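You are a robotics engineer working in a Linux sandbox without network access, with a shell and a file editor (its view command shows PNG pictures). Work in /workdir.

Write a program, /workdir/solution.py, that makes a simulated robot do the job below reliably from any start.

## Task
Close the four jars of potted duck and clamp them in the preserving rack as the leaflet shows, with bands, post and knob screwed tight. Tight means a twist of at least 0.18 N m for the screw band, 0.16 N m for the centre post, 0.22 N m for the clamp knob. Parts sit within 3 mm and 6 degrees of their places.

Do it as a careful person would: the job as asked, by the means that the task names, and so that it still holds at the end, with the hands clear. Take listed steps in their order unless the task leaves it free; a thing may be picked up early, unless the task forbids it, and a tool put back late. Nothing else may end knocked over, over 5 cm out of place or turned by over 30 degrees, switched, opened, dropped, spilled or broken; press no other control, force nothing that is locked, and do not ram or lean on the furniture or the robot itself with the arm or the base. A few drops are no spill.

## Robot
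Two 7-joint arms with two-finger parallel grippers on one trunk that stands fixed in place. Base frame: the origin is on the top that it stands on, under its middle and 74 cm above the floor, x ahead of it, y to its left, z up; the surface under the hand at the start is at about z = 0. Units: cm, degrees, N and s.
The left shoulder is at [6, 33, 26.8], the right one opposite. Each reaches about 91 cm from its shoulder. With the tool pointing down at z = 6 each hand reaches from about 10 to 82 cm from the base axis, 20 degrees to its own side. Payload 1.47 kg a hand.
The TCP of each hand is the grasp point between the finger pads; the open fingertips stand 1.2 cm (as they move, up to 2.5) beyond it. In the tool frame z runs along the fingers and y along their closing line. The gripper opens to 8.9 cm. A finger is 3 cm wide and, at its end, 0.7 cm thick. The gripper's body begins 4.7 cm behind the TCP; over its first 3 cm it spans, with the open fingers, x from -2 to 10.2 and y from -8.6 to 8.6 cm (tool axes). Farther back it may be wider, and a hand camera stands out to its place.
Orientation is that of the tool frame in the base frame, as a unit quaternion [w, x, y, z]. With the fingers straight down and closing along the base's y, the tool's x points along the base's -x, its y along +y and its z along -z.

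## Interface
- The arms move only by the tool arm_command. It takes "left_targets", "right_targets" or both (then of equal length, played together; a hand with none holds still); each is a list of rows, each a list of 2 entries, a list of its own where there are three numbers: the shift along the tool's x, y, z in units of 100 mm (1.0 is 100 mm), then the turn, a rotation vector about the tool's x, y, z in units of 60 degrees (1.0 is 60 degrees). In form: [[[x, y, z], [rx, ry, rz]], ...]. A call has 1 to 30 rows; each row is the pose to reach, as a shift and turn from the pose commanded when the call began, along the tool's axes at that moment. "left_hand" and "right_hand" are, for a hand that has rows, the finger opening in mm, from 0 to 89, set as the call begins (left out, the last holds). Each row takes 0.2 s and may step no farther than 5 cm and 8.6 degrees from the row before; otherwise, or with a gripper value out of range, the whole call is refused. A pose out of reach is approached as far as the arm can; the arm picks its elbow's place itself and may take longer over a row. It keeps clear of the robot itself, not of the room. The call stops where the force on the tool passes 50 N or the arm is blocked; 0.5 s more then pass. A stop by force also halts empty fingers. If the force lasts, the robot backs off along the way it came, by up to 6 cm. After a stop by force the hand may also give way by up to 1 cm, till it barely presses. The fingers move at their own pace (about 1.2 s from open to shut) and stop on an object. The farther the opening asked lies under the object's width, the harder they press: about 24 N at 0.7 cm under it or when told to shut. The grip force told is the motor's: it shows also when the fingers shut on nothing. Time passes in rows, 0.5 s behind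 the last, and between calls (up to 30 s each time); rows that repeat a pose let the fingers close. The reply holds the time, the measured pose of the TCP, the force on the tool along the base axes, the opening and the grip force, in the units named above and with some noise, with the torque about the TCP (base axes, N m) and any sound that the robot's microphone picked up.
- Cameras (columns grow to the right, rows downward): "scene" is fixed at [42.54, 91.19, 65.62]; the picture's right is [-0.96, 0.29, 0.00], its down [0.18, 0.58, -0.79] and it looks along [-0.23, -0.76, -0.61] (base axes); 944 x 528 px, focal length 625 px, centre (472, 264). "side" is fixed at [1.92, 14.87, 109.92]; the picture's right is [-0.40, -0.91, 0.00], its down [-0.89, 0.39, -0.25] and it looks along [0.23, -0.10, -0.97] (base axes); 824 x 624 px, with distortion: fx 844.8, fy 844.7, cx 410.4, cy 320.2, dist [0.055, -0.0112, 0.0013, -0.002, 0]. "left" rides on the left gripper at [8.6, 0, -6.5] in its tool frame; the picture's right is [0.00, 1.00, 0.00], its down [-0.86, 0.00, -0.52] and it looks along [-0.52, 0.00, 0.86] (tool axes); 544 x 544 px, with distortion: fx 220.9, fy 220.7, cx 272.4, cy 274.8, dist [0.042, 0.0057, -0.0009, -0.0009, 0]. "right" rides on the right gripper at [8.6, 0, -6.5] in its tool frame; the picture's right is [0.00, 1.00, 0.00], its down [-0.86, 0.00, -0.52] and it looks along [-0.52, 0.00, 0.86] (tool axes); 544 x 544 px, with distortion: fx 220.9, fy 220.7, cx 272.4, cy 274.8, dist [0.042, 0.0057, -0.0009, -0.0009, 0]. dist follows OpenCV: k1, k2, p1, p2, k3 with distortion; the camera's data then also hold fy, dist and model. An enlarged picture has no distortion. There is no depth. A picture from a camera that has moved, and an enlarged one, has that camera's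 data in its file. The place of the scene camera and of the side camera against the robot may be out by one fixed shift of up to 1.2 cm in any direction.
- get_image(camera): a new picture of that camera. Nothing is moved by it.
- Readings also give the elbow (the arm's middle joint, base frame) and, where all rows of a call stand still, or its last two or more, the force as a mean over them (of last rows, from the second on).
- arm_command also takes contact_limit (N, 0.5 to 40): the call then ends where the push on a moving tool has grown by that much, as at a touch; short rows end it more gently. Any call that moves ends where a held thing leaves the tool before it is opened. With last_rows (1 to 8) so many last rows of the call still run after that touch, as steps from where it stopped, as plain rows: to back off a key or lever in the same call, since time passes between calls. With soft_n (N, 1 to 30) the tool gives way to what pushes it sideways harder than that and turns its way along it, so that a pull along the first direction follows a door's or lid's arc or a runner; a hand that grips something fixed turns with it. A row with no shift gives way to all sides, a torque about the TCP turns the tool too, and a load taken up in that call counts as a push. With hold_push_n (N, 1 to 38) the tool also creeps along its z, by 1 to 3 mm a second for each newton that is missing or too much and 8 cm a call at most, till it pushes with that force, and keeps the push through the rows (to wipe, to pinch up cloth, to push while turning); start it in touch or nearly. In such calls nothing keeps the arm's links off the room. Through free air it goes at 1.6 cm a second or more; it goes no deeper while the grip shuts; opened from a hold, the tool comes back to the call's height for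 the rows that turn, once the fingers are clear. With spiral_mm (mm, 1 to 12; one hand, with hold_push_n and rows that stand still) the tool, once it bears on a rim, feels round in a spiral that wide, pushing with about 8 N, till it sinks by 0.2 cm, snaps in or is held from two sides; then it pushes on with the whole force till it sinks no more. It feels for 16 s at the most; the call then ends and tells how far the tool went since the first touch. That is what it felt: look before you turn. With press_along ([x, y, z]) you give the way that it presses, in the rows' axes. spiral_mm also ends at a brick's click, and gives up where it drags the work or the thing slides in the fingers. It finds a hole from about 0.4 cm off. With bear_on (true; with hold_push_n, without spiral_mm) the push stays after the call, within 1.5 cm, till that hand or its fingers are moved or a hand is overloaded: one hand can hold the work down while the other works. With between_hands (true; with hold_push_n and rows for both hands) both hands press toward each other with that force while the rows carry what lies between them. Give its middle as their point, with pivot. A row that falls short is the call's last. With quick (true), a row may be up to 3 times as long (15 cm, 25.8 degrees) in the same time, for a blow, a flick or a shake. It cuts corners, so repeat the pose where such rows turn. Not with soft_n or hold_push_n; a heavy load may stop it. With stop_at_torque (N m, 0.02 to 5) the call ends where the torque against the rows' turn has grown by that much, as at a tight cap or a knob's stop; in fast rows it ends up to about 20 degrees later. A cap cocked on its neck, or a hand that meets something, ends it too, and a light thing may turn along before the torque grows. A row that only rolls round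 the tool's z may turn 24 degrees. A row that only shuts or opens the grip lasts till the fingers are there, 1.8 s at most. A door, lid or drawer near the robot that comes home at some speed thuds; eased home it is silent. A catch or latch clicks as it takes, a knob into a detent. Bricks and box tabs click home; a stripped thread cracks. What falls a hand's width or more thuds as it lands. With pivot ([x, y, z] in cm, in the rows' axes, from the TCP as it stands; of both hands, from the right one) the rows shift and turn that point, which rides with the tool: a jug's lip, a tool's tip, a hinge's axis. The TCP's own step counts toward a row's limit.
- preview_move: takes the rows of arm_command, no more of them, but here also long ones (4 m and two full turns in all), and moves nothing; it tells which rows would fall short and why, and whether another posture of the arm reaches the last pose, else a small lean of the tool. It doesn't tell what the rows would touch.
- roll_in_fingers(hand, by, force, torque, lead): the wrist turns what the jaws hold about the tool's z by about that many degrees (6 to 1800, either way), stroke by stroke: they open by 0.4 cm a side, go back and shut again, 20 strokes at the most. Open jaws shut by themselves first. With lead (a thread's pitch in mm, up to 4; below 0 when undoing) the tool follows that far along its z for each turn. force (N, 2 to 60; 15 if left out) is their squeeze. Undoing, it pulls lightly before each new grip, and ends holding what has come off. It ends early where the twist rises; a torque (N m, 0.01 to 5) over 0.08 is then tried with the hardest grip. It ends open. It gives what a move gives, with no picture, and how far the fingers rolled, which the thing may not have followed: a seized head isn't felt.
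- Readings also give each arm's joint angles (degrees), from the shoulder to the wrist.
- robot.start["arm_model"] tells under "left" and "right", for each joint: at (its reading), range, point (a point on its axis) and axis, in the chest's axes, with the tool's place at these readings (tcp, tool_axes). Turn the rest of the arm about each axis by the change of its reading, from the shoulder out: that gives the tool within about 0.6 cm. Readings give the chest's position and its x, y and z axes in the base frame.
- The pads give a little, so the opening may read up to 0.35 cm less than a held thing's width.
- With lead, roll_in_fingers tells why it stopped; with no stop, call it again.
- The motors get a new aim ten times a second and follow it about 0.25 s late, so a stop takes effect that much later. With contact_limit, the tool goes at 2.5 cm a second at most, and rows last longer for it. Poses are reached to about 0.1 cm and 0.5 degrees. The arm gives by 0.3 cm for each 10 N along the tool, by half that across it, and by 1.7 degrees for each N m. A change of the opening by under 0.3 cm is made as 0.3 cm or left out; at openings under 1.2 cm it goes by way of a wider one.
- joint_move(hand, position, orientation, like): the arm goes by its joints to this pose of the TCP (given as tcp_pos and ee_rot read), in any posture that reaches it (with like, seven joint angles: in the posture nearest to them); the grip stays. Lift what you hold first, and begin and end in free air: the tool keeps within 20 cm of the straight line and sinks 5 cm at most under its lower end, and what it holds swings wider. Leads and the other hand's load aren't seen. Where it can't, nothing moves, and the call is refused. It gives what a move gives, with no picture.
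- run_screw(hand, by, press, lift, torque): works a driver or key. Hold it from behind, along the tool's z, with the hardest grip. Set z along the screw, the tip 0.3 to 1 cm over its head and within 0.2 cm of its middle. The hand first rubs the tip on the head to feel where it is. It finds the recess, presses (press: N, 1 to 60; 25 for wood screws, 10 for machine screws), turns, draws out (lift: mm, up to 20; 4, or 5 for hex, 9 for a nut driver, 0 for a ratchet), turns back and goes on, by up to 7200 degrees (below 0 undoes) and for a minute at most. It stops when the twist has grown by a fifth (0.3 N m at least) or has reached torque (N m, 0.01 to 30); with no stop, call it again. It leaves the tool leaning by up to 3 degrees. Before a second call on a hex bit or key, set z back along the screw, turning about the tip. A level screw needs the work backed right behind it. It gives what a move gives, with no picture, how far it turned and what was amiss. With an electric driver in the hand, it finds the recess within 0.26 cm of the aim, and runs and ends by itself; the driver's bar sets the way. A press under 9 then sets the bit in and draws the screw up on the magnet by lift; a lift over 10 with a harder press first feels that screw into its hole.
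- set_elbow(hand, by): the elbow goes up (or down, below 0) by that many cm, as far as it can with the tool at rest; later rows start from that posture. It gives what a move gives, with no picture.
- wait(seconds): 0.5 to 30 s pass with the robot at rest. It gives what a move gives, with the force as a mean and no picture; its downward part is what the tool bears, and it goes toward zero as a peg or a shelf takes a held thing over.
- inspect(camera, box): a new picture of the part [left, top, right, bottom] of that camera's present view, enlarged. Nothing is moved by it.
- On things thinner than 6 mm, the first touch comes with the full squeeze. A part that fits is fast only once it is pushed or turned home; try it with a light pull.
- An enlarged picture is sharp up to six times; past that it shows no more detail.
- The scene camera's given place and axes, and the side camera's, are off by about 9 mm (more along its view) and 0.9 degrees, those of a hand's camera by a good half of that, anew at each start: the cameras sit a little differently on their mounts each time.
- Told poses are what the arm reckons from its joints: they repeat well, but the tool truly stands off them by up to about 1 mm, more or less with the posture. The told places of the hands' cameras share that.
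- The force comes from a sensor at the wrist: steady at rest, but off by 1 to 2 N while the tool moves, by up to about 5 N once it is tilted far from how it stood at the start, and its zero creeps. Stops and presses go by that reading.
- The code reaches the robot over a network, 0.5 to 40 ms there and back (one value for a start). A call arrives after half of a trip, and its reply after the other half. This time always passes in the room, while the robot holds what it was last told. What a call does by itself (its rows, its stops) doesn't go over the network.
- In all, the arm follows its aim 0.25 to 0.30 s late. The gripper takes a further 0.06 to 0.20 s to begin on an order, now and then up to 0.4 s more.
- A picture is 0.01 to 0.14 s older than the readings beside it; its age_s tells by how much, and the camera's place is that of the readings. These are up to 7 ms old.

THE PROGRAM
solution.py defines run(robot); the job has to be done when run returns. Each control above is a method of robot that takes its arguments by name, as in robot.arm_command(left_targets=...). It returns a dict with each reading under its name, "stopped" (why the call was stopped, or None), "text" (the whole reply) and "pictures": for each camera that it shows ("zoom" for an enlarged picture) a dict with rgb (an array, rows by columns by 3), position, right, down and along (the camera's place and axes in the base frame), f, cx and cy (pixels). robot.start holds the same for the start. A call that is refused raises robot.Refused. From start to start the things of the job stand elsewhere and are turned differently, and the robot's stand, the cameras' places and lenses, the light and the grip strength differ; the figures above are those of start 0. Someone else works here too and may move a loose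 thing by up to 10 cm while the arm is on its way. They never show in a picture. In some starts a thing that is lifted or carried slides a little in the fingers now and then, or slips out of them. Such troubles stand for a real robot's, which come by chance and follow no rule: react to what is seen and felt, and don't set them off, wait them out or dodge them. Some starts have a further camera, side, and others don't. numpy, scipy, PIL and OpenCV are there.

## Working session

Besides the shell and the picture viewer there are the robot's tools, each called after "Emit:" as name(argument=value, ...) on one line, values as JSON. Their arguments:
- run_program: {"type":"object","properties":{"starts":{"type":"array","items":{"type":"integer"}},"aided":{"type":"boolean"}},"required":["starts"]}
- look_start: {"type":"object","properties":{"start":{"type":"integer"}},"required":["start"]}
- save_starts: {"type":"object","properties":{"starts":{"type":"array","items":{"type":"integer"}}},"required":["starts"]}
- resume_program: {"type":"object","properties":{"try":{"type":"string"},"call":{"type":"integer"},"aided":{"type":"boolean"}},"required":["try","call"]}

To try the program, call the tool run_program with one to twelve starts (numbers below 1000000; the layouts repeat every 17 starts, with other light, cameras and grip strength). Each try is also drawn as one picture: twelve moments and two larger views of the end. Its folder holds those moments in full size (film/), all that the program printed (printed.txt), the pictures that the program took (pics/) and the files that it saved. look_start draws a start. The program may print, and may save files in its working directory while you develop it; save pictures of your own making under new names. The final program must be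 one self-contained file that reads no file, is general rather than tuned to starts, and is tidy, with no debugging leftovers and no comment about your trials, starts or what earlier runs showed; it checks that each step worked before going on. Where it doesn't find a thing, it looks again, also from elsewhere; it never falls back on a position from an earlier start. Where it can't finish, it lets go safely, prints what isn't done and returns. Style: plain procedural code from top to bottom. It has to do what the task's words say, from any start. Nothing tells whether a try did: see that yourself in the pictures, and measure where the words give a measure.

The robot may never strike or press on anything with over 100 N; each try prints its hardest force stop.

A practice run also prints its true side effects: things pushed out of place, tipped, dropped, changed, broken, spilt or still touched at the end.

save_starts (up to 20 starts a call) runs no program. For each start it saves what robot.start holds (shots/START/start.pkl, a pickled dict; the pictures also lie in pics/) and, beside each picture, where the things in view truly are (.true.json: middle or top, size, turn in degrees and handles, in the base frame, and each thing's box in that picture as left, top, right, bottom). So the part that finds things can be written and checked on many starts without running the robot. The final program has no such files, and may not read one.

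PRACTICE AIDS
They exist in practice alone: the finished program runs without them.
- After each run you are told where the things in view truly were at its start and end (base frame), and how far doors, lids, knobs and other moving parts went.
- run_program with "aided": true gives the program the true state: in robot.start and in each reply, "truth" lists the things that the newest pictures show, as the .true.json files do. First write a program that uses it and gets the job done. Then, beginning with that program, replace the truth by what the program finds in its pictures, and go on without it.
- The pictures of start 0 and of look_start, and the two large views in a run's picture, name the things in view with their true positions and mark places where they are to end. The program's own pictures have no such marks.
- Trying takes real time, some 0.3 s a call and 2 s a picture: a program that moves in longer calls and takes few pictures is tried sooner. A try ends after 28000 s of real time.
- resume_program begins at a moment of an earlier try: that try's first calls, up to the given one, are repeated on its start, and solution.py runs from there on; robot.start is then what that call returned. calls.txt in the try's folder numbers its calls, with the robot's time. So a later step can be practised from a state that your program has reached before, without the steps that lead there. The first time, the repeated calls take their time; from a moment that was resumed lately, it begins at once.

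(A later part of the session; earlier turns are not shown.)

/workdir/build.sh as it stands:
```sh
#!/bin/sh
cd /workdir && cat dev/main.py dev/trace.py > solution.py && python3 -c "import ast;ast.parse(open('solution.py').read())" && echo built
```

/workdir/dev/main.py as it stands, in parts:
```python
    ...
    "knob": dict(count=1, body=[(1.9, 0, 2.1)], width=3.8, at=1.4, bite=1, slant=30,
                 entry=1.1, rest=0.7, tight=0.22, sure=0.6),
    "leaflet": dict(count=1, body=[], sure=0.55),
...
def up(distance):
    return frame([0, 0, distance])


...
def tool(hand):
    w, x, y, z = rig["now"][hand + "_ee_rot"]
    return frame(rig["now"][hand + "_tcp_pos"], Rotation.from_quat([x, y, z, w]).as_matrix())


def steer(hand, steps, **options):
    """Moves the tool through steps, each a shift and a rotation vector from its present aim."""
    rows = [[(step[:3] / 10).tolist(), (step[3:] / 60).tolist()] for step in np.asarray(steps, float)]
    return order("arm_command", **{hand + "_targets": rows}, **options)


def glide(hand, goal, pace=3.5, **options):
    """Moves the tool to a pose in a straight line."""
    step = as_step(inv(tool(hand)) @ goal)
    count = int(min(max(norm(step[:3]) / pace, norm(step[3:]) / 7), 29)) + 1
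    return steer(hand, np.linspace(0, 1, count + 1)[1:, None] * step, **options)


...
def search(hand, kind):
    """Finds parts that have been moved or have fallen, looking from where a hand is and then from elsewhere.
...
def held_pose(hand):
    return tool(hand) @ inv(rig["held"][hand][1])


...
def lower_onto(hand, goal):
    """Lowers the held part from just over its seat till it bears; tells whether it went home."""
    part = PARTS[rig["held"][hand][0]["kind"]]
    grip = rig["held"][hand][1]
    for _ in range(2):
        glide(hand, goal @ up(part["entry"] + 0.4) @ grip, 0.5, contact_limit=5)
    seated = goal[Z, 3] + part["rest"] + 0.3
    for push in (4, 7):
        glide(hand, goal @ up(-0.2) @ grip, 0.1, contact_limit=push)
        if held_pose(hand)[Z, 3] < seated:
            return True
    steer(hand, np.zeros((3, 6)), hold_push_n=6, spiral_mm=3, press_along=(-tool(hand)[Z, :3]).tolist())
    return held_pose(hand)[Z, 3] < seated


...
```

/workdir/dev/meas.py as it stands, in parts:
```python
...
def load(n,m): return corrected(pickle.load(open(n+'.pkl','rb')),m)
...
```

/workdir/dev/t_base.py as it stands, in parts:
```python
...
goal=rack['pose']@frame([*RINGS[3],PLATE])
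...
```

```bash
cd /workdir; cat > solution.py <<'EOF'
import cv2, numpy as np
def shots(robot, tag):
    for hand in ("left", "right"):
        r = robot.inspect(camera=hand, box=[172, 200, 372, 400])
        cv2.imwrite(f"dbg_{tag}_{hand}.png", r["pictures"]["zoom"]["rgb"][:, :, ::-1])
    r = robot.get_image(camera="scene")
    print(tag, [(t["name"], t["centre"], t.get("tilt")) for t in r.get("truth", []) if t["name"].split()[-1] in ("knob", "cross", "post", "rack")])
def run(robot):
    print(robot.start["text"])
    shots(robot, "a")
    r = robot.wait(seconds=1)
    print(r["text"])
    hand = "left" if r["left_finger_gap"] < 4 else "right"
    r = robot.arm_command(**{hand + "_targets": [[[0, 0, 0], [0, 0, 0]]], hand + "_hand": 50})
    print(r["text"])
    shots(robot, "b")
    r = robot.wait(seconds=1)
    shots(robot, "c")
EOF
grep -h -A12 'lower_onto' runs/032_start137/printed.txt | tail -30 | cut -c1-220
```

```text
[1503] arm_c l {'left_hand': 46.0} [35.66, 20.29, 11.66] q [25, -18, -3, 156, 0, 42, 118] gap 4.56 F [-1.2, 0.3, 0.5] Tz 0.02   
[1504] arm_c l  [35.64, 20.34, 14.36] q [25, -22, -2, 154, 0, 48, 118] gap 4.56 F [-1.3, 0.0, 0.3] Tz 0.01   
[1504]   fit#298 cross [35.68 20.21  8.86] lean 0.9 score 0.65 delta [ 0.    0.04 -0.02  0.14 -0.85  0.59] 
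[1504]   fit#299 cross [35.68 20.21  8.86] lean 0.9 score 0.65 delta [ 0.    0.03 -0.02  0.1  -0.87  0.59] 
[1504] << set_on True
[1504] << install 
[1504] >> install knob
[1504] >> pick_up left knob [ 47.98 -14.72   0.51] lean 0.6 pitch 0
[1506] joint r  [28.06, -73.94, 36.03] q [-78, -2, 16, 98, 0, 85, 0] gap 7.2 F [0.6, 0.4, -0.4] Tz 0.0   
[1507] arm_c l  [35.67, 20.3, 22.01] q [24, -29, -1, 145, 0, 63, 118] gap 4.56 F [-1.3, 0.0, 0.3] Tz 0.01   
[1510] joint l  [48.0, -14.7, 22.05] q [47, 34, 2, 71, 0, 74, 139] gap 4.56 F [-1.4, 0.1, 0.2] Tz 0.01   
[1511] arm_c l {'left_hand': 54.0} [48.01, -14.7, 22.04] q [47, 34, 2, 71, 0, 74, 139] gap 5.35 F [-1.6, 0.1, 0.1] Tz 0.01   
--
[1536] >> lower_onto left goal [35.63 20.2  10.68]
[1538] arm_c l {'contact_limit': 5} [35.71, 20.18, 15.0] q [24, -23, -1, 153, 0, 49, -77] gap 3.76 F [-1.1, 0.0, 0.0] Tz 0.01   
[1539] arm_c l {'contact_limit': 5} [35.71, 20.18, 15.01] q [24, -23, -1, 153, 0, 49, -77] gap 3.76 F [-1.0, -0.1, 0.1] Tz 0.02   
[1542] arm_c l {'contact_limit': 4} [35.64, 20.18, 13.97] q [24, -22, -1, 154, 0, 47, -77] gap 3.76 F [-0.8, -0.2, 0.3] Tz 0.0  STOP stopped in row 12 (left hand): the force on the tool changed by as much as was asked; t
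[1542] << lower_onto True
[1543] arm_c l {'left_hand': 50.0} [35.64, 20.18, 13.97] q [24, -22, -1, 154, 0, 47, -77] gap 4.96 F [-1.2, 0.1, 0.1] Tz 0.01   
[1544] arm_c l  [35.59, 20.24, 17.19] q [24, -26, -1, 152, 0, 54, -77] gap 4.96 F [-1.1, 0.1, 0.0] Tz 0.01   
[1544]   fit#307 knob [35.6  20.17 11.22] lean 0.4 score 0.82 delta [ 0.03  0.01 -0.16 -0.02 -0.42 -0.  ] 
[1544]   fit#308 knob [35.6  20.15 11.24] lean 0.4 score 0.82 delta [ 0.02  0.04 -0.14  0.35 -0.16 -0.  ] 
[1544] << set_on True
[1544] << install 
[1544] >> screw_home knob
[1546] arm_c l  [35.56, 20.27, 22.0] q [24, -29, -1, 146, 0, 63, -77] gap 4.96 F [-1.3, 0.2, 0.1] Tz 0.01   
[1549] joint l  [27.99, 74.03, 36.03] q [-49, -2, -12, 97, 0, 85, 1] gap 4.96 F [-0.8, 0.0, 0.1] Tz 0.02   
[1552] joint r  [31.93, -26.86, 32.0] q [-2, -44, 9, 138, 8, 85, 18] gap 7.2 F [0.6, 0.2, -0.6] Tz 0.01   
[1555] joint r  [35.7, 20.19, 22.04] q [60, 28, 2, 80, -1, 72, 27] gap 7.2 F [0.6, 0.1, -0.7] Tz 0.0   
[1557] arm_c r {'right_hand': 54.0} [35.62, 20.24, 22.0] q [60, 28, 2, 80, -1, 72, 27] gap 5.4 F [0.5, 0.3, -0.6] Tz 0.0   
```

Emit:
resume_program(try="033_start150", call=794, aided=true)

```text
start 150: the program ran to its end; ended at 1507 s after 12 calls; force stops 0; side effects: none; picture: runs/034_start150/film.png
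truly, at the start (base frame, cm): preserving rack middle [35.4, 22.8, 1.0], turned 12.0 degrees; potted duck jar middle [30.1, 42.8, 4.5], turned -172.0 degrees; glass lid middle [22.2, 1.5, 1.3], turned -4.0 degrees; potted duck jar middle [21.4, 43.3, 4.2], turned -173.0 degrees; glass lid middle [16.8, -8.6, 0.7], turned 166.0 degrees; potted duck jar middle [43.1, 48.5, 4.5], turned -166.0 degrees; glass lid middle [25.8, -5.3, 1.6], turned 17.0 degrees; potted duck jar middle [34.0, 61.2, 4.5], turned -166.0 degrees; glass lid middle [13.0, -18.0, 0.7], turned -75.0 degrees; hold-down cross middle [43.8, -1.0, 1.8], turned -90.0 degrees; screw band middle [33.2, 4.0, 2.0], turned 90.0 degrees; screw band middle [50.2, -17.3, 2.0], turned -51.0 degrees; screw band middle [33.2, -11.6, 2.0], turned 90.0 degrees; screw band middle [33.2, -19.4, 2.0], turned 90.0 degrees; centre post middle [39.8, 58.0, 6.4], turned 90.0 degrees; clamp knob middle [42.1, -17.4, 2.0], turned 140.0 degrees
truly, at the end (base frame, cm): preserving rack middle [35.3, 22.7, 1.0], turned 13.0 degrees; potted duck jar middle [32.1, 17.7, 4.3], turned 145.0 degrees; glass lid middle [32.1, 17.7, 7.9], turned -63.0 degrees; potted duck jar middle [40.4, 19.5, 4.3], turned 19.0 degrees; glass lid middle [30.1, 26.1, 7.9], turned 119.0 degrees; potted duck jar middle [30.2, 26.0, 4.3], turned 132.0 degrees; glass lid middle [38.6, 27.9, 7.9], turned 19.0 degrees; potted duck jar middle [38.6, 27.9, 4.3], turned -105.0 degrees; glass lid middle [40.4, 19.5, 7.9], turned 102.0 degrees; hold-down cross middle [35.3, 22.6, 9.7], turned -77.0 degrees; screw band middle [32.1, 17.7, 7.7], turned 29.0 degrees; screw band middle [38.6, 27.9, 7.7], turned -25.0 degrees; screw band middle [40.4, 19.5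, 7.7], turned -36.0 degrees; screw band middle [30.2, 26.0, 7.7], turned -21.0 degrees; centre post middle [35.3, 22.7, 6.2], turned 16.0 degrees; clamp knob middle [35.3, 22.7, 12.2], turned 84.0 degrees
, 15.8, 97.7, 0.8, 84.6, -0.5]
right_elbow: [8.19, -36.5, 56.29]
left joints allow a turn about the tool's z of: [210.0, -230.0]
chest position: [0.01, 0.0, 26.8]
chest axes: [[1.0, 0.0, 0.0], [0.0, 1.0, 0.0], [0.0, 0.0, 1.0]]
stopped in row 10 (left hand): the force on the tool changed by as much as was asked; the commanded pose now lies on the row's line, as far along as the tool got
a [('preserving rack', [35.3, 22.7, 1.0], 0), ('hold-down cross', [35.3, 22.6, 9.7], 0), ('centre post', [35.3, 22.7, 6.2], 0), ('clamp knob', [35.2, 22.6, 12.6], 0)]
time_s: 1503.6
left_tcp_pos: [35.21, 22.68, 14.33]
left_ee_rot: [0.0, 0.959, -0.283, 0.0]
left_wrist_force: [-0.3, 0.9, -0.1]
left_mean force: [-0.41, 1.02, -0.16]
left_ft_torque: [-0.02, -0.02, 0.01]
left_finger_gap: 3.75
left_grip_force: 16.8
left_joint angles: [19.2, -24.9, 0.2, 155.8, 0.1, 49.2, -13.5]
left_elbow: [-1.09, 35.51, 55.62]
right_tcp_pos: [27.98, -73.98, 36.0]
right_ee_rot: [-0.002, 0.858, -0.514, 0.0]
right_wrist_force: [-0.3, 0.1, 0.5]
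right_mean force: [-0.18, 0.17, 0.48]
right_ft_torque: [-0.02, -0.06, 0.01]
right_finger_gap: 7.2
right_grip_force: 0.2
right_joint angles: [-78.1, -2.3, 15.8, 97.7, 0.8, 84.6, -0.5]
right_elbow: [8.19, -36.5, 56.29]
chest position: [0.01, 0.0, 26.8]
chest axes: [[1.0, 0.0, 0.0], [0.0, 1.0, 0.0], [0.0, 0.0, 1.0]]
time_s: 1504.8
left_tcp_pos: [35.22, 22.68, 14.33]
left_ee_rot: [0.004, 0.96, -0.279, -0.003]
left_wrist_force: [-0.3, 0.3, -0.2]
left_mean force: [-0.3, 0.53, -0.23]
left_ft_torque: [-0.01, -0.04, 0.02]
left_finger_gap: 4.95
left_grip_force: 0.1
left_joint angles: [19.2, -24.6, 0.0, 155.5, 0.5, 49.5, -13.5]
left_elbow: [-0.99, 35.42, 55.61]
right_tcp_pos: [27.98, -73.98, 36.0]
right_ee_rot: [-0.002, 0.858, -0.514, 0.0]
right_wrist_force: [-0.1, 0.3, 0.4]
right_mean force: [-0.17, 0.18, 0.5]
right_ft_torque: [-0.04, -0.03, 0.0]
right_finger_gap: 7.2
right_grip_force: 0.1
right_joint angles: [-78.1, -2.3, 15.8, 97.7, 0.8, 84.6, -0.5]
right_elbow: [8.19, -36.5, 56.29]
left joints allow a turn about the tool's z of: [210.0, -230.0]
chest position: [0.01, 0.0, 26.8]
chest axes: [[1.0, 0.0, 0.0], [0.0, 1.0, 0.0], [0.0, 0.0, 1.0]]
b [('preserving rack', [35.3, 22.7, 1.0], 0), ('hold-down cross', [35.3, 22.6, 9.7], 0), ('centre post', [35.3, 22.7, 6.2], 0), ('clamp knob', [35.3, 22.7, 12.2], 0)]
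c [('preserving rack', [35.3, 22.7, 1.0], 0), ('hold-down cross', [35.3, 22.6, 9.7], 0), ('centre post', [35.3, 22.7, 6.2], 0), ('clamp knob', [35.3, 22.7, 12.2], 0)]
```

```bash
cd /workdir; cat > solution.py <<'EOF'
import cv2, numpy as np
def shots(robot, tag):
    r = robot.inspect(camera="left", box=[172, 200, 372, 400])
    cv2.imwrite(f"dbg_{tag}.png", r["pictures"]["zoom"]["rgb"][:, :, ::-1])
    r = robot.get_image(camera="scene")
    print(tag, r["time_s"] if "time_s" in r else "", [(t["name"], t["centre"], t.get("tilt")) for t in r.get("truth", []) if t["name"].split()[-1] in ("knob", "cross", "post", "rack")])
def run(robot):
    print([l for l in robot.start["text"].split("\n") if not l.startswith(("right", "chest"))])
    shots(robot, "a")
    r = robot.wait(seconds=0.5)
    shots(robot, "b")
EOF
```

```text
(no output)
```

Emit:
resume_program(try="033_start150", call=795, aided=true)

```text
start 150: the program ran to its end; ended at 1504 s after 5 calls; force stops 0; side effects: none; picture: runs/035_start150/film.png
truly, at the start (base frame, cm): preserving rack middle [35.4, 22.8, 1.0], turned 12.0 degrees; potted duck jar middle [30.1, 42.8, 4.5], turned -172.0 degrees; glass lid middle [22.2, 1.5, 1.3], turned -4.0 degrees; potted duck jar middle [21.4, 43.3, 4.2], turned -173.0 degrees; glass lid middle [16.8, -8.6, 0.7], turned 166.0 degrees; potted duck jar middle [43.1, 48.5, 4.5], turned -166.0 degrees; glass lid middle [25.8, -5.3, 1.6], turned 17.0 degrees; potted duck jar middle [34.0, 61.2, 4.5], turned -166.0 degrees; glass lid middle [13.0, -18.0, 0.7], turned -75.0 degrees; hold-down cross middle [43.8, -1.0, 1.8], turned -90.0 degrees; screw band middle [33.2, 4.0, 2.0], turned 90.0 degrees; screw band middle [50.2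, -17.3, 2.0], turned -51.0 degrees; screw band middle [33.2, -11.6, 2.0], turned 90.0 degrees; screw band middle [33.2, -19.4, 2.0], turned 90.0 degrees; centre post middle [39.8, 58.0, 6.4], turned 90.0 degrees; clamp knob middle [42.1, -17.4, 2.0], turned 140.0 degrees
truly, at the end (base frame, cm): preserving rack middle [35.3, 22.7, 1.0], turned 13.0 degrees; potted duck jar middle [32.1, 17.7, 4.3], turned 145.0 degrees; glass lid middle [32.1, 17.6, 7.9], turned -63.0 degrees; potted duck jar middle [40.3, 19.5, 4.3], turned 19.0 degrees; glass lid middle [30.1, 26.0, 7.9], turned 119.0 degrees; potted duck jar middle [30.2, 26.0, 4.3], turned 132.0 degrees; glass lid middle [38.6, 27.9, 7.9], turned 19.0 degrees; potted duck jar middle [38.6, 27.9, 4.3], turned -105.0 degrees; glass lid middle [40.4, 19.5, 7.9], turned 102.0 degrees; hold-down cross middle [35.3, 22.6, 9.7], turned -77.0 degrees; screw band middle [32.1, 17.7, 7.7], turned 29.0 degrees; screw band middle [38.6, 27.9, 7.7], turned -25.0 degrees; screw band middle [40.3, 19.5, 7.7], turned -36.0 degrees; screw band middle [30.2, 26.0, 7.7], turned -21.0 degrees; centre post middle [35.3, 22.7, 6.2], turned 16.0 degrees; clamp knob middle [12.2, 26.7, 1.8], turned -20.0 degrees
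['time_s: 1503.2', 'left_tcp_pos: [35.25, 22.61, 14.3]', 'left_ee_rot: [0.0, 0.96, -0.279, -0.001]', 'left_wrist_force: [-0.3, 0.2, -0.3]', 'left_mean force: [-0.28, 0.59, -0.16]', 'left_ft_torque: [0.01, -0.03, 0.01]', 'left_finger_gap: 4.95', 'left_grip_force: 0.2', 'left_joint angles: [19.2, -24.7, 0.4, 155.7, 0.2, 49.1, -13.0]', 'left_elbow: [-1.09, 35.4, 55.61]', "left joints allow a turn about the tool's z of: [210.0, -230.0]", 'heard: thud']
a  [('preserving rack', [35.3, 22.7, 1.0], 0), ('hold-down cross', [35.3, 22.6, 9.7], 0), ('centre post', [35.3, 22.7, 6.2], 0), ('clamp knob', [12.2, 26.7, 1.8], 90)]
b  [('preserving rack', [35.3, 22.7, 1.0], 0), ('hold-down cross', [35.3, 22.6, 9.7], 0), ('centre post', [35.3, 22.7, 6.2], 0), ('clamp knob', [12.2, 26.7, 1.8], 90)]
```

```bash
cd /workdir; cat > dev/t_heights.py <<'EOF'
import re, glob, sys, collections
import numpy as np
ENTRY=dict(post=1.45,jar=1.45,lid=.65,band=1.85,cross=2.9,knob=1.1)
out=collections.defaultdict(list)
for f in sorted(sum((glob.glob(p) for p in sys.argv[1:]),[])):
    L=open(f).read().split('\n'); kind=None
    for i,l in enumerate(L):
        m=re.search(r'>> install (\w+)',l)
        if m: kind=m.group(1)
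        if '>> lower_onto' in l:
            gz=float(re.findall(r'[-\d.]+',l.split('goal')[1])[2])
            zs=[];j=i+1
            while '<< lower_onto' not in L[j]:
                m=re.search(r'\[([-\d.]+), ([-\d.]+), ([-\d.]+)\] q',L[j])
                if m: zs.append(float(m.group(3)))
                j+=1
            hs=[round(ENTRY[kind]+0.4-(zs[1]-z),2) for z in zs[2:]]
            after=None
            for k in range(j,min(j+6,len(L))):
                m=re.search(r'fit#\d+ \w+ \[\s*([-\d.]+)\s+([-\d.]+)\s+([-\d.]+)',L[k])
                if m: after=round(float(m.group(3))-gz,2)
            out[kind].append((f.split('/')[1],hs,L[j].split()[-1],after))
for kind,v in out.items():
    last=np.array([h[-1] for _,h,_,_ in v]); aft=np.array([a for *_,a in v if a is not None])
    print(kind,len(v),'release',np.percentile(last,[0,5,25,50,75,95,100]).round(2),'after',np.percentile(aft,[0,5,50,95,100]).round(2))
    if kind in('knob','post'): print('   ',[(n[-3:],h,a) for n,h,_,a in v])
    else: print('   ',[(n[-3:],h,r,a) for n,h,r,a in v if len(h)>1 or h[-1]>np.median(last)+0.2])
EOF
python dev/t_heights.py 'runs/028*/printed.txt' 'runs/031*/printed.txt' 'runs/032*/printed.txt' 'runs/02[4-7]*/printed.txt'
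```

```text
post 46 release [0.28 0.3  0.33 0.37 0.4  0.44 0.44] after [0.32 0.34 0.4  0.47 0.5 ]
    [('108', [0.41], 0.48), ('109', [0.44], 0.41), ('110', [0.38], 0.42), ('111', [0.37], 0.4), ('112', [0.39], 0.39), ('113', [0.37], 0.4), ('114', [0.44], 0.47), ('115', [0.36], 0.38), ('rt3', [0.41], 0.42), ('t11', [0.37], 0.43), ('t14', [0.33], 0.34), ('rt2', [0.44], 0.35), ('rt7', [0.33], 0.42), ('116', [0.31], 0.43), ('117', [0.34], 0.42), ('118', [0.36], 0.39), ('119', [0.42], 0.42), ('120', [0.34], 0.35), ('121', [0.31], 0.46), ('122', [0.4], 0.32), ('123', [0.33], 0.37), ('124', [0.3], 0.36), ('125', [0.38], 0.41), ('126', [0.42], 0.34), ('127', [0.39], 0.39), ('128', [1.33, 1.27, 0.29], 0.37), ('129', [0.32], 0.34), ('130', [0.31], 0.4), ('131', [0.4], 0.34), ('132', [0.38], 0.4), ('133', [0.34], 0.5), ('134', [0.38], 0.46), ('135', [0.43], 0.35), ('136', [0.33], 0.41), ('137', [0.35], 0.41), ('138', [0.38], 0.4), ('139', [0.36], 0.44), ('140', [0.28], 0.38), ('141', [0.35], 0.44), ('142', [0.37], 0.44), ('143', [0.42], 0.39), ('144', [0.42], 0.36), ('145', [0.31], 0.38), ('146', [0.32], 0.37), ('147', [0.39], 0.4), ('148', [0.36], 0.37)]
jar 194 release [-0.12 -0.07 -0.02  0.01  0.04  0.11  0.54] after [-0.06 -0.04  0.    0.04 15.71]
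    [('rt8', [0.55, 0.54, 0.54], 'False', 15.71), ('127', [1.0, -0.02], 'True', -0.02)]
lid 189 release [-0.08 -0.05 -0.01  0.03  0.07  0.14  0.24] after [-0.04 -0.02  0.02  0.08  0.13]
    [('111', [0.57, 0.57, 0.01], 'True', 0.02), ('112', [0.24], 'True', 0.02), ('145', [0.64, 0.62, 0.08], 'True', 0.04)]
band 186 release [0.25 0.4  0.46 0.49 0.53 0.58 0.62] after [0.41 0.47 0.52 0.56 0.59]
    [('rt3', [0.89, 0.51], 'True', 0.56), ('rt3', [0.92, 0.85, 0.41], 'True', 0.51), ('118', [1.01, 0.61], 'True', 0.48), ('129', [0.85, 0.43], 'True', 0.49), ('134', [0.95, 0.56], 'True', 0.46), ('146', [0.93, 0.44], 'True', 0.47)]
cross 47 release [-0.14 -0.12 -0.03  0.03  0.05  0.13  0.24] after [-0.12 -0.06  0.03  0.14  0.19]
    [('111', [2.71, 2.69, -0.05], 'True', -0.07), ('130', [0.24], 'True', 0.03)]
knob 42 release [0.4  0.46 0.53 0.6  0.82 0.96 1.01] after [0.45 0.48 0.57 0.67 0.69]
    [('108', [0.55], 0.52), ('109', [0.6], 0.69), ('110', [0.63], 0.62), ('111', [0.5], 0.54), ('112', [1.01], 0.63), ('113', [0.66], 0.45), ('114', [0.74], 0.48), ('115', [0.57], 0.57), ('t11', [0.87], 0.57), ('rt2', [0.59], 0.57), ('116', [0.54], 0.65), ('117', [0.52], 0.5), ('118', [0.48], 0.52), ('119', [0.88], 0.62), ('121', [0.53], 0.55), ('122', [0.51], 0.57), ('123', [0.48], 0.59), ('124', [0.59], 0.56), ('125', [0.51], 0.53), ('126', [0.89], 0.54), ('127', [0.62], 0.59), ('128', [0.83], 0.58), ('129', [0.6], 0.68), ('130', [0.99], 0.64), ('131', [0.78], 0.61), ('132', [0.54], 0.65), ('133', [0.69], 0.67), ('134', [0.64], 0.62), ('135', [0.79], 0.53), ('136', [0.84], 0.54), ('137', [0.46], 0.56), ('138', [0.57], 0.58), ('139', [0.54], 0.65), ('140', [0.87], 0.61), ('141', [0.8], 0.65), ('142', [0.9], 0.56), ('143', [0.52], 0.53), ('144', [0.4], 0.48), ('145', [0.56], 0.6), ('146', [0.44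], 0.51), ('147', [0.96], 0.62), ('148', [0.86], 0.63)]
```

```bash
cd /workdir; ls dev | head -80; cat dev/t_after.py | head -60; ls runs/033_start150/film runs/035_start150; ls runs/033_start150/pics | tail -5; tail -3 runs/033_start150/calls.txt
```

```text
base.py
cal0.py
cal1.py
drops.sh
drops2.sh
k2.py
kin.py
kin2.py
kin3.py
lying.pk
m_left0.npy
main.py
main_017.py
main_020.py
main_021.py
main_024.py
main_025.py
main_026.py
main_027.py
main_028.py
main_031.py
main_032.py
main_v1.py
meas.py
mounts.pkl
see.py
slides.py
summ.py
t_120.py
t_after.py
t_base.py
t_cal.py
t_cover.py
t_edge.py
t_fall.py
t_fall2.py
t_fit.py
t_geo.py
t_heights.py
t_keep.py
t_lid.py
t_near.py
t_plan.py
t_ref.py
t_ref2.py
t_refuse.py
t_ring.py
t_side.py
t_sq.py
t_stray.py
t_sur.py
t_sur2.py
t_tight.py
t_und.py
t_und2.py
trace.py
x1.py
x2.py
x3.py
x4.py
x5.py
import re,sys,glob,numpy as np,collections
D=collections.defaultdict(list)
for f in sorted(glob.glob('runs/02[348]_*/printed.txt')+glob.glob('runs/03[1-9]_*/printed.txt')):
    L=open(f).read().split('\n')
    for i,l in enumerate(L):
        if '<< set_on' in l and 'fit#' in L[i-1] and 'fit#' in L[i-2]:
            c=[]
            for k in (1,2):
                m=re.search(r'fit#\d+ (\w+) .* lean ([\d.]+) score ([\d.]+) delta \[([^]]*)\]',L[i-k]); c.append((float(m[3]),m[1],float(m[2]),np.array(m[4].split(),float)))
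            s,kind,lean,d=max(c,key=lambda e:e[0])
            D[kind].append((np.linalg.norm(d[:3]),np.linalg.norm(d[3:]),abs(d[5]),s,f[5:17]))
for k,v in D.items():
    a=np.array([e[:4] for e in v]); print(k,len(v),'shift',np.percentile(a[:,0],[50,90,100]).round(2),'angle',np.percentile(a[:,1],[50,90,97,100]).round(1),'score',np.percentile(a[:,3],[0,10,50]).round(2))
print([(e[4],e[2].round(1),e[1].round(1)) for e in D['cross'] if e[1]>2.5])
runs/033_start150/film:
00_0s.png
01_37s.png
02_89s.png
03_132s.png
04_199s.png
05_373s.png
06_589s.png
07_806s.png
08_998s.png
09_1169s.png
10_1439s.png
11_1667s.png

runs/035_start150:
calls.txt
dbg_a.png
dbg_b.png
film
film.png
pics
printed.txt
solution.py
997_zoom.png
998_zoom.json
998_zoom.png
999_zoom.json
999_zoom.png
942 1664.2 s joint_move
943 1666.7 s joint_move
944 1667.5 s joint_move
```

View /workdir/runs/035_start150/film.png

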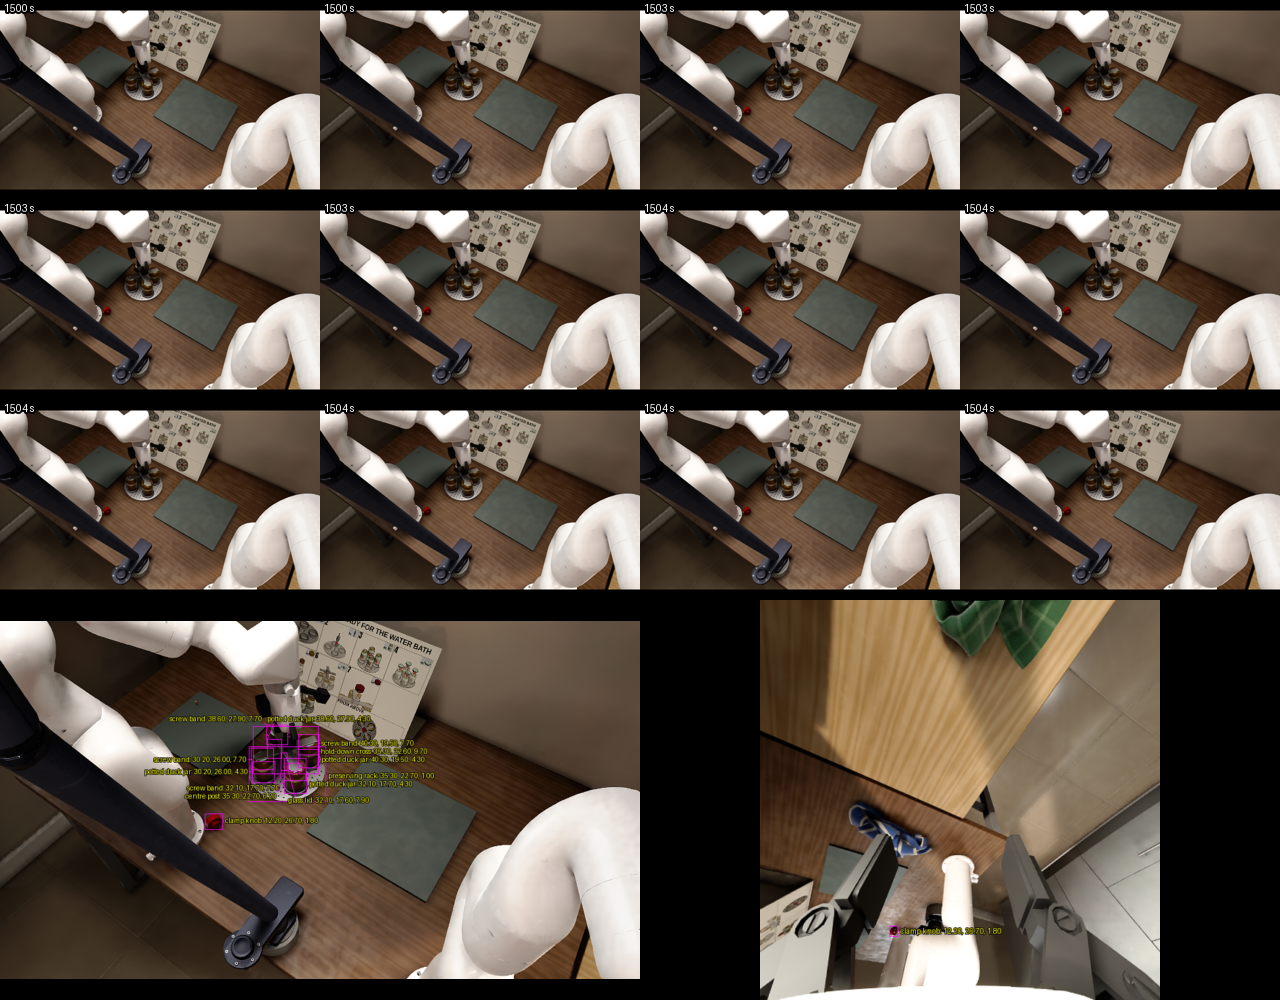

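```bash
cd /workdir; cat > solution.py <<'EOF'
import numpy as np
def say(robot, r, tag):
    t = robot.get_image(camera="scene").get("truth", [])
    print(tag, r["left_tcp_pos"], r["left_wrist_force"], r["stopped"], [(x["name"], x["centre"], x.get("tilt")) for x in t if x["name"].split()[-1] in ("knob", "post")], [l for l in r["text"].split("\n") if not l.startswith(("left", "right", "chest", "time"))])
def run(robot):
    say(robot, robot.start, "start")
    r = robot.arm_command(left_targets=[[[0, 0, 0.01 * k], [0, 0, 0]] for k in range(1, 12)], contact_limit=7)
    say(robot, r, "push7")
    r = robot.arm_command(left_targets=[[[0, 0, 0], [0, 0, 0]]] * 3, hold_push_n=6, spiral_mm=3, press_along=[0, 0, 1])
    say(robot, r, "spiral")
    r = robot.arm_command(left_targets=[[[0, 0, 0], [0, 0, 0]]], left_hand=50)
    say(robot, r, "open")
EOF
```

```text
(no output)
```

Emit:
resume_program(try="033_start150", call=794, aided=true)

```text
start 150: the program ran to its end; ended at 1512 s after 7 calls; force stops 0; side effects: none; picture: runs/036_start150/film.png
truly, at the start (base frame, cm): preserving rack middle [35.4, 22.8, 1.0], turned 12.0 degrees; potted duck jar middle [30.1, 42.8, 4.5], turned -172.0 degrees; glass lid middle [22.2, 1.5, 1.3], turned -4.0 degrees; potted duck jar middle [21.4, 43.3, 4.2], turned -173.0 degrees; glass lid middle [16.8, -8.6, 0.7], turned 166.0 degrees; potted duck jar middle [43.1, 48.5, 4.5], turned -166.0 degrees; glass lid middle [25.8, -5.3, 1.6], turned 17.0 degrees; potted duck jar middle [34.0, 61.2, 4.5], turned -166.0 degrees; glass lid middle [13.0, -18.0, 0.7], turned -75.0 degrees; hold-down cross middle [43.8, -1.0, 1.8], turned -90.0 degrees; screw band middle [33.2, 4.0, 2.0], turned 90.0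 degrees; screw band middle [50.2, -17.3, 2.0], turned -51.0 degrees; screw band middle [33.2, -11.6, 2.0], turned 90.0 degrees; screw band middle [33.2, -19.4, 2.0], turned 90.0 degrees; centre post middle [39.8, 58.0, 6.4], turned 90.0 degrees; clamp knob middle [42.1, -17.4, 2.0], turned 140.0 degrees
truly, at the end (base frame, cm): preserving rack middle [35.3, 22.7, 1.0], turned 13.0 degrees; potted duck jar middle [32.1, 17.7, 4.3], turned 145.0 degrees; glass lid middle [32.1, 17.7, 7.9], turned -63.0 degrees; potted duck jar middle [40.3, 19.5, 4.3], turned 19.0 degrees; potted duck jar middle [30.2, 26.0, 4.3], turned 132.0 degrees; glass lid middle [38.6, 27.9, 7.9], turned 19.0 degrees; potted duck jar middle [38.6, 27.9, 4.3], turned -105.0 degrees; glass lid middle [40.4, 19.5, 7.9], turned 102.0 degrees; hold-down cross middle [35.3, 22.6, 9.7], turned -77.0 degrees; screw band middle [32.1, 17.7, 7.7], turned 29.0 degrees; screw band middle [38.6, 27.9, 7.7], turned -25.0 degrees; screw band middle [40.3, 19.5, 7.7], turned -36.0 degrees; screw band middle [30.2, 26.0, 7.7], turned -20.0 degrees; centre post middle [35.3, 22.7, 6.2], turned 16.0 degrees; clamp knob middle [35.3, 22.7, 12.2], turned 62.0 degrees; potted duck leaflet middle [62.8, 22.0, 13.3], turned -90.0 degrees
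start [35.19, 22.69, 14.31] [-0.3, 1.3, -0.2] stopped in row 10 (left hand): the force on the tool changed by as much as was asked; the commanded pose now lies on the row's line, as far along as the tool got [('centre post', [35.3, 22.7, 6.2], 0), ('clamp knob', [35.2, 22.6, 12.6], 0)] ["stopped in row 10 (left hand): the force on the tool changed by as much as was asked; the commanded pose now lies on the row's line, as far along as the tool got"]
push7 [35.25, 22.7, 14.31] [-0.4, 1.1, 0.3] stopped in row 5 (left hand): the force on the tool changed by as much as was asked; the commanded pose now lies on the row's line, as far along as the tool got [('centre post', [35.3, 22.7, 6.2], 0), ('clamp knob', [35.3, 22.6, 12.6], 1)] ["stopped in row 5 (left hand): the force on the tool changed by as much as was asked; the commanded pose now lies on the row's line, as far along as the tool got"]
spiral [35.24, 22.84, 13.98] [-0.5, 0.1, 0.5] stopped in row 3 (left hand): it sank and bears again, or is held from two sides; the commanded pose is now the measured one [('centre post', [35.3, 22.7, 6.2], 0), ('clamp knob', [35.3, 22.7, 12.2], 0)] ['the left tool went since the first touch: [-0.04, 0.15, -0.34]', 'stopped in row 3 (left hand): it sank and bears again, or is held from two sides; the commanded pose is now the measured one']
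open [35.24, 22.84, 13.97] [-0.2, 0.4, -0.2] None [('centre post', [35.3, 22.7, 6.2], 0), ('clamp knob', [35.3, 22.7, 12.2], 0)] []
```

```bash
cd /workdir; python - <<'EOF'
s=open('dev/main.py').read()
old='''    seated = goal[Z, 3] + part["rest"] + 0.3
    for push in (4, 7):
        glide(hand, goal @ up(-0.2) @ grip, 0.1, contact_limit=push)
        if held_pose(hand)[Z, 3] < seated:
            return True
    steer(hand, np.zeros((3, 6)), hold_push_n=6, spiral_mm=3, press_along=(-tool(hand)[Z, :3]).tolist())
    return held_pose(hand)[Z, 3] < seated
'''
new='''    seated = goal[Z, 3] + part["rest"]
    for push in (4, 7):
        glide(hand, goal @ up(-0.2) @ grip, 0.1, contact_limit=push)
        if held_pose(hand)[Z, 3] < seated + 0.2:
            return True
    steer(hand, np.zeros((3, 6)), hold_push_n=6, spiral_mm=3, press_along=(-tool(hand)[Z, :3]).tolist())
    return held_pose(hand)[Z, 3] < seated + 0.3
'''
assert old in s
s=s.replace(old,new)
old='entry=1.1, rest=0.7, tight=0.22'
assert old in s
s=s.replace(old,'entry=1.1, rest=0.5, tight=0.22')
open('dev/main.py','w').write(s)
EOF
cat dev/t_base.py | head -50; echo ------; cat dev/t_120.py | head -60
```

```text
import sys; sys.path.insert(0,'dev')
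from t_plan import *
def lie(bottom,centre):
    d=np.subtract(centre,bottom); return frame(bottom,spin(Z,bearing((0,0),d))@spin(Y,90))
rack=load(2)
jars=known('jar'); post=known('post')[0]
post['pose']=rack['pose']@up(PLATE); post['fitted']=True
for j,(x,y) in zip(jars[:3],RINGS): j['pose']=rack['pose']@frame([x,y,PLATE]); j['fitted']=True
jars[3]['pose']=lie([17.4,32.74,2.6],[16.7,36.3,2.6])
goal=rack['pose']@frame([*RINGS[3],PLATE])
for t in jars[3:]:
    print('jar',centre_of('jar',t['pose']))
    for p in PITCHES:
        for h in SIDE:
            c,g,j=plan_hold(h,t,p)
            if g is not None:
                print('  ',p,h,'c%.0f'%c,'tool lean %.0f'%(180-lean(t['pose']@g)),'q',j.round(),'release %.0f'%plan_release(h,t,g,goal)[0],'pass %.0f'%plan_passing(h,t,g)[0],flush=True)
fails=[[-43,-6,-20,164,17,67,32],[-4,60,-66,144,49,111,147],[-40,-6,-24,164,16,67,-148],[-12,54,-63,145,47,107,135],[42,-3,6,157,-20,85,153],[17,81,-102,160,51,127,-56],[34,-20,4,164,-18,79,-37],[-26,-15,-8,167,4,62,-111],[-19,-22,4,170,-2,61,86]]
for q in fails:
    pose,arm=forward('left',np.array(q,float))
    balls=np.r_[arm[2:],placed(pose,gripper(6.8))]
    d=norm(balls[:,:2]-SHOULDER['left'][:2],axis=1)-balls[:,3]
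    k=np.argsort(d)[:3]
    print(q,pose[:3,3].round(1),[(int(i),balls[i].round(1).tolist(),round(d[i],1)) for i in k])
------
import sys; sys.path.insert(0,'dev')
from t_plan import *
def lie(bottom,centre):
    d=np.subtract(centre,bottom); return frame(bottom,spin(Z,bearing((0,0),d))@spin(Y,90))
rack=load(1)
jars=known('jar'); post=known('post')[0]
post['pose']=rack['pose']@up(PLATE); post['fitted']=True
for j,(x,y) in zip(jars[:2],RINGS): j['pose']=rack['pose']@frame([x,y,PLATE]); j['fitted']=True
jars[2]['pose']=lie([17.28,52.24,2.62],[14.02,50.72,2.62]); jars[3]['pose']=lie([19.23,37.56,2.62],[15.82,38.7,2.62])
goal=rack['pose']@frame([*RINGS[2],PLATE])
for t in jars[2:]:
    print('jar',centre_of('jar',t['pose']))
    for p in PITCHES:
        for h in SIDE:
            c,g,j=plan_hold(h,t,p)
            if g is not None:
                print('  ',p,h,'c%.0f'%c,'tool lean %.0f'%(180-lean(t['pose']@g)),'q',j.round(),'release %.0f'%plan_release(h,t,g,goal)[0],'pass %.0f'%plan_passing(h,t,g)[0],flush=True)
```

```bash
cd /workdir; python - <<'EOF'
import json,glob,numpy as np,cv2
P=np.array([12.2,26.7,1.8]); out=[]
for f in sorted(glob.glob('runs/033_start150/pics/*_zoom.json'),key=lambda f:int(f.split('/')[-1].split('_')[0])):
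    n=int(f.split('/')[-1].split('_')[0])
    j=json.load(open(f))
    d=P-np.array(j['position']); z=d@np.array(j['along'])
    if z<1: continue
    u=d@np.array(j['right'])/z*j['f']+j['cx']; v=d@np.array(j['down'])/z*j['f']+j['cy']
    if n>797 and 0<u<2*j.get('width',600)/2 and 0<v<600: out.append((n,round(u),round(v),round(j['f']/z,1),np.round(j['position']).tolist()))
print(len(out)); print(out[:60])
EOF
ls runs/033_start150/pics | wc -l
```

```text
40
[(845, 498, 353, np.float64(26.9), [42.0, 18.0, 29.0]), (848, 530, 502, np.float64(30.7), [42.0, 18.0, 23.0]), (860, 402, 449, np.float64(14.4), [43.0, 18.0, 35.0]), (865, 286, 278, np.float64(29.5), [43.0, 18.0, 35.0]), (871, 275, 272, np.float64(29.5), [43.0, 18.0, 35.0]), (877, 146, 352, np.float64(11.9), [30.0, 16.0, 52.0]), (880, 261, 274, np.float64(24.4), [30.0, 16.0, 52.0]), (884, 272, 280, np.float64(24.4), [30.0, 16.0, 52.0]), (885, 266, 286, np.float64(24.4), [30.0, 16.0, 52.0]), (889, 570, 433, np.float64(16.4), [30.0, 16.0, 37.0]), (891, 98, 432, np.float64(16.3), [30.0, 16.0, 37.0]), (898, 244, 303, np.float64(33.5), [30.0, 16.0, 37.0]), (900, 261, 308, np.float64(33.5), [30.0, 16.0, 37.0]), (901, 255, 267, np.float64(33.5), [30.0, 16.0, 37.0]), (907, 146, 351, np.float64(11.9), [30.0, 16.0, 52.0]), (910, 267, 271, np.float64(24.4), [30.0, 16.0, 52.0]), (917, 570, 431, np.float64(16.4), [30.0, 16.0, 37.0]), (919, 99, 430, np.float64(16.3), [30.0, 16.0, 37.0]), (922, 197, 133, np.float64(33.6), [30.0, 16.0, 37.0]), (923, 186, 216, np.float64(33.5), [30.0, 16.0, 37.0]), (925, 268, 251, np.float64(33.5), [30.0, 16.0, 37.0]), (928, 268, 304, np.float64(33.5), [30.0, 16.0, 37.0]), (935, 145, 351, np.float64(11.9), [30.0, 16.0, 52.0]), (940, 264, 278, np.float64(24.4), [30.0, 16.0, 52.0]), (942, 282, 283, np.float64(24.4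), [30.0, 16.0, 52.0]), (944, 282, 283, np.float64(24.4), [30.0, 16.0, 52.0]), (947, 571, 431, np.float64(16.4), [30.0, 16.0, 37.0]), (949, 99, 431, np.float64(16.3), [30.0, 16.0, 37.0]), (956, 215, 270, np.float64(33.5), [30.0, 16.0, 37.0]), (965, 146, 350, np.float64(11.9), [30.0, 16.0, 52.0]), (968, 266, 270, np.float64(24.4), [30.0, 16.0, 52.0]), (974, 571, 431, np.float64(16.4), [30.0, 16.0, 37.0]), (976, 99, 430, np.float64(16.3), [30.0, 16.0, 37.0]), (980, 217, 222, np.float64(33.5), [30.0, 16.0, 37.0]), (985, 246, 287, np.float64(33.5), [30.0, 16.0, 37.0]), (986, 275, 298, np.float64(33.5), [30.0, 16.0, 37.0]), (992, 145, 351, np.float64(11.9), [30.0, 16.0, 52.0]), (995, 264, 271, np.float64(24.5), [30.0, 16.0, 52.0]), (998, 282, 283, np.float64(24.4), [30.0, 16.0, 52.0]), (1000, 247, 277, np.float64(24.4), [30.0, 16.0, 52.0])]
736
```

```bash
cd /workdir; python - <<'EOF'
import cv2,numpy as np
ims=[cv2.resize(cv2.imread(f'runs/033_start150/pics/{n}_zoom.png'),(400,400)) for n in (865,880,898)]
cv2.imwrite('v/base150.png',np.hstack(ims))
EOF
cat dev/t_plan.py | head -40
```

```text
import sys,pickle,json,glob,time; sys.path.insert(0,'dev')
from main import *
import main
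np.set_printoptions(precision=1,suppress=True,linewidth=200)
KIND={'preserving rack':'rack','potted duck jar':'jar','glass lid':'lid','hold-down cross':'cross','screw band':'band','centre post':'post','clamp knob':'knob'}
class R: pass
def load(s):
    r=R(); r.start=pickle.load(open(f'shots/{s}/start.pkl','rb')); begin(r)
    for f in glob.glob(f'shots/{s}/pics/*.true.json'):
        for t in json.load(open(f))['things']:
            k=KIND[t['name']]; h=PARTS[k]['body'][-1][2]
            p=frame(t['centre'],spin(Z,t['yaw']))@up(-h/2)
            if not any(e['kind']==k and norm(e['pose'][:3,3]-p[:3,3])<1 for e in things):
                things.append(dict(kind=k,pose=p,score=1,fitted=False,failures=[]))
    rack=known('rack')[0]
    things.append(dict(kind='leaflet',pose=frame([min(max(rack['pose'][0,3]+17,48),54),rack['pose'][1,3],0]),score=1,fitted=False,failures=[]))
    return rack
def inst(kind,seat,off):
    goal=seat['pose']@off; t0=time.time()
    plans=[(*choose_hold(t,goal),t) for t in known(kind)]
    if not plans: print('  none',kind); return dict(pose=goal)
    c,p,t=min(plans,key=lambda e:e[0])
    if p is None: print('  INFEASIBLE',kind,t['pose'][:3,3])
    else: print('  %s%s %s c%.0f p%.0f'%(kind,t['pose'][:2,3],p[0][0],c,180-lean(p[1])),'%.0fs'%(time.time()-t0),end=';')
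    t['pose']=goal; t['fitted']=True
    if kind in('post','band','knob'):
        print(' turn',['%.0f'%plan_hold(h,t,0,180 if kind=='band' else 90)[0] for h in SIDE],end=';')
    return t
if __name__=='__main__':
  for s in map(int,sys.argv[1:]):
    rack=load(s); print('start',s,rack['pose'][:2,3],len(things))
    post=inst('post',rack,up(PLATE))
    jars=[inst('jar',rack,frame([x,y,PLATE])) for x,y in RINGS];print()
    lids=[inst('lid',j,up(6.56)) for j in jars];print()
    bands=[inst('band',l,up(-0.51)) for l in lids];print()
    cross=inst('cross',post,up(8.14)); inst('knob',cross,up(1.8));print()
```

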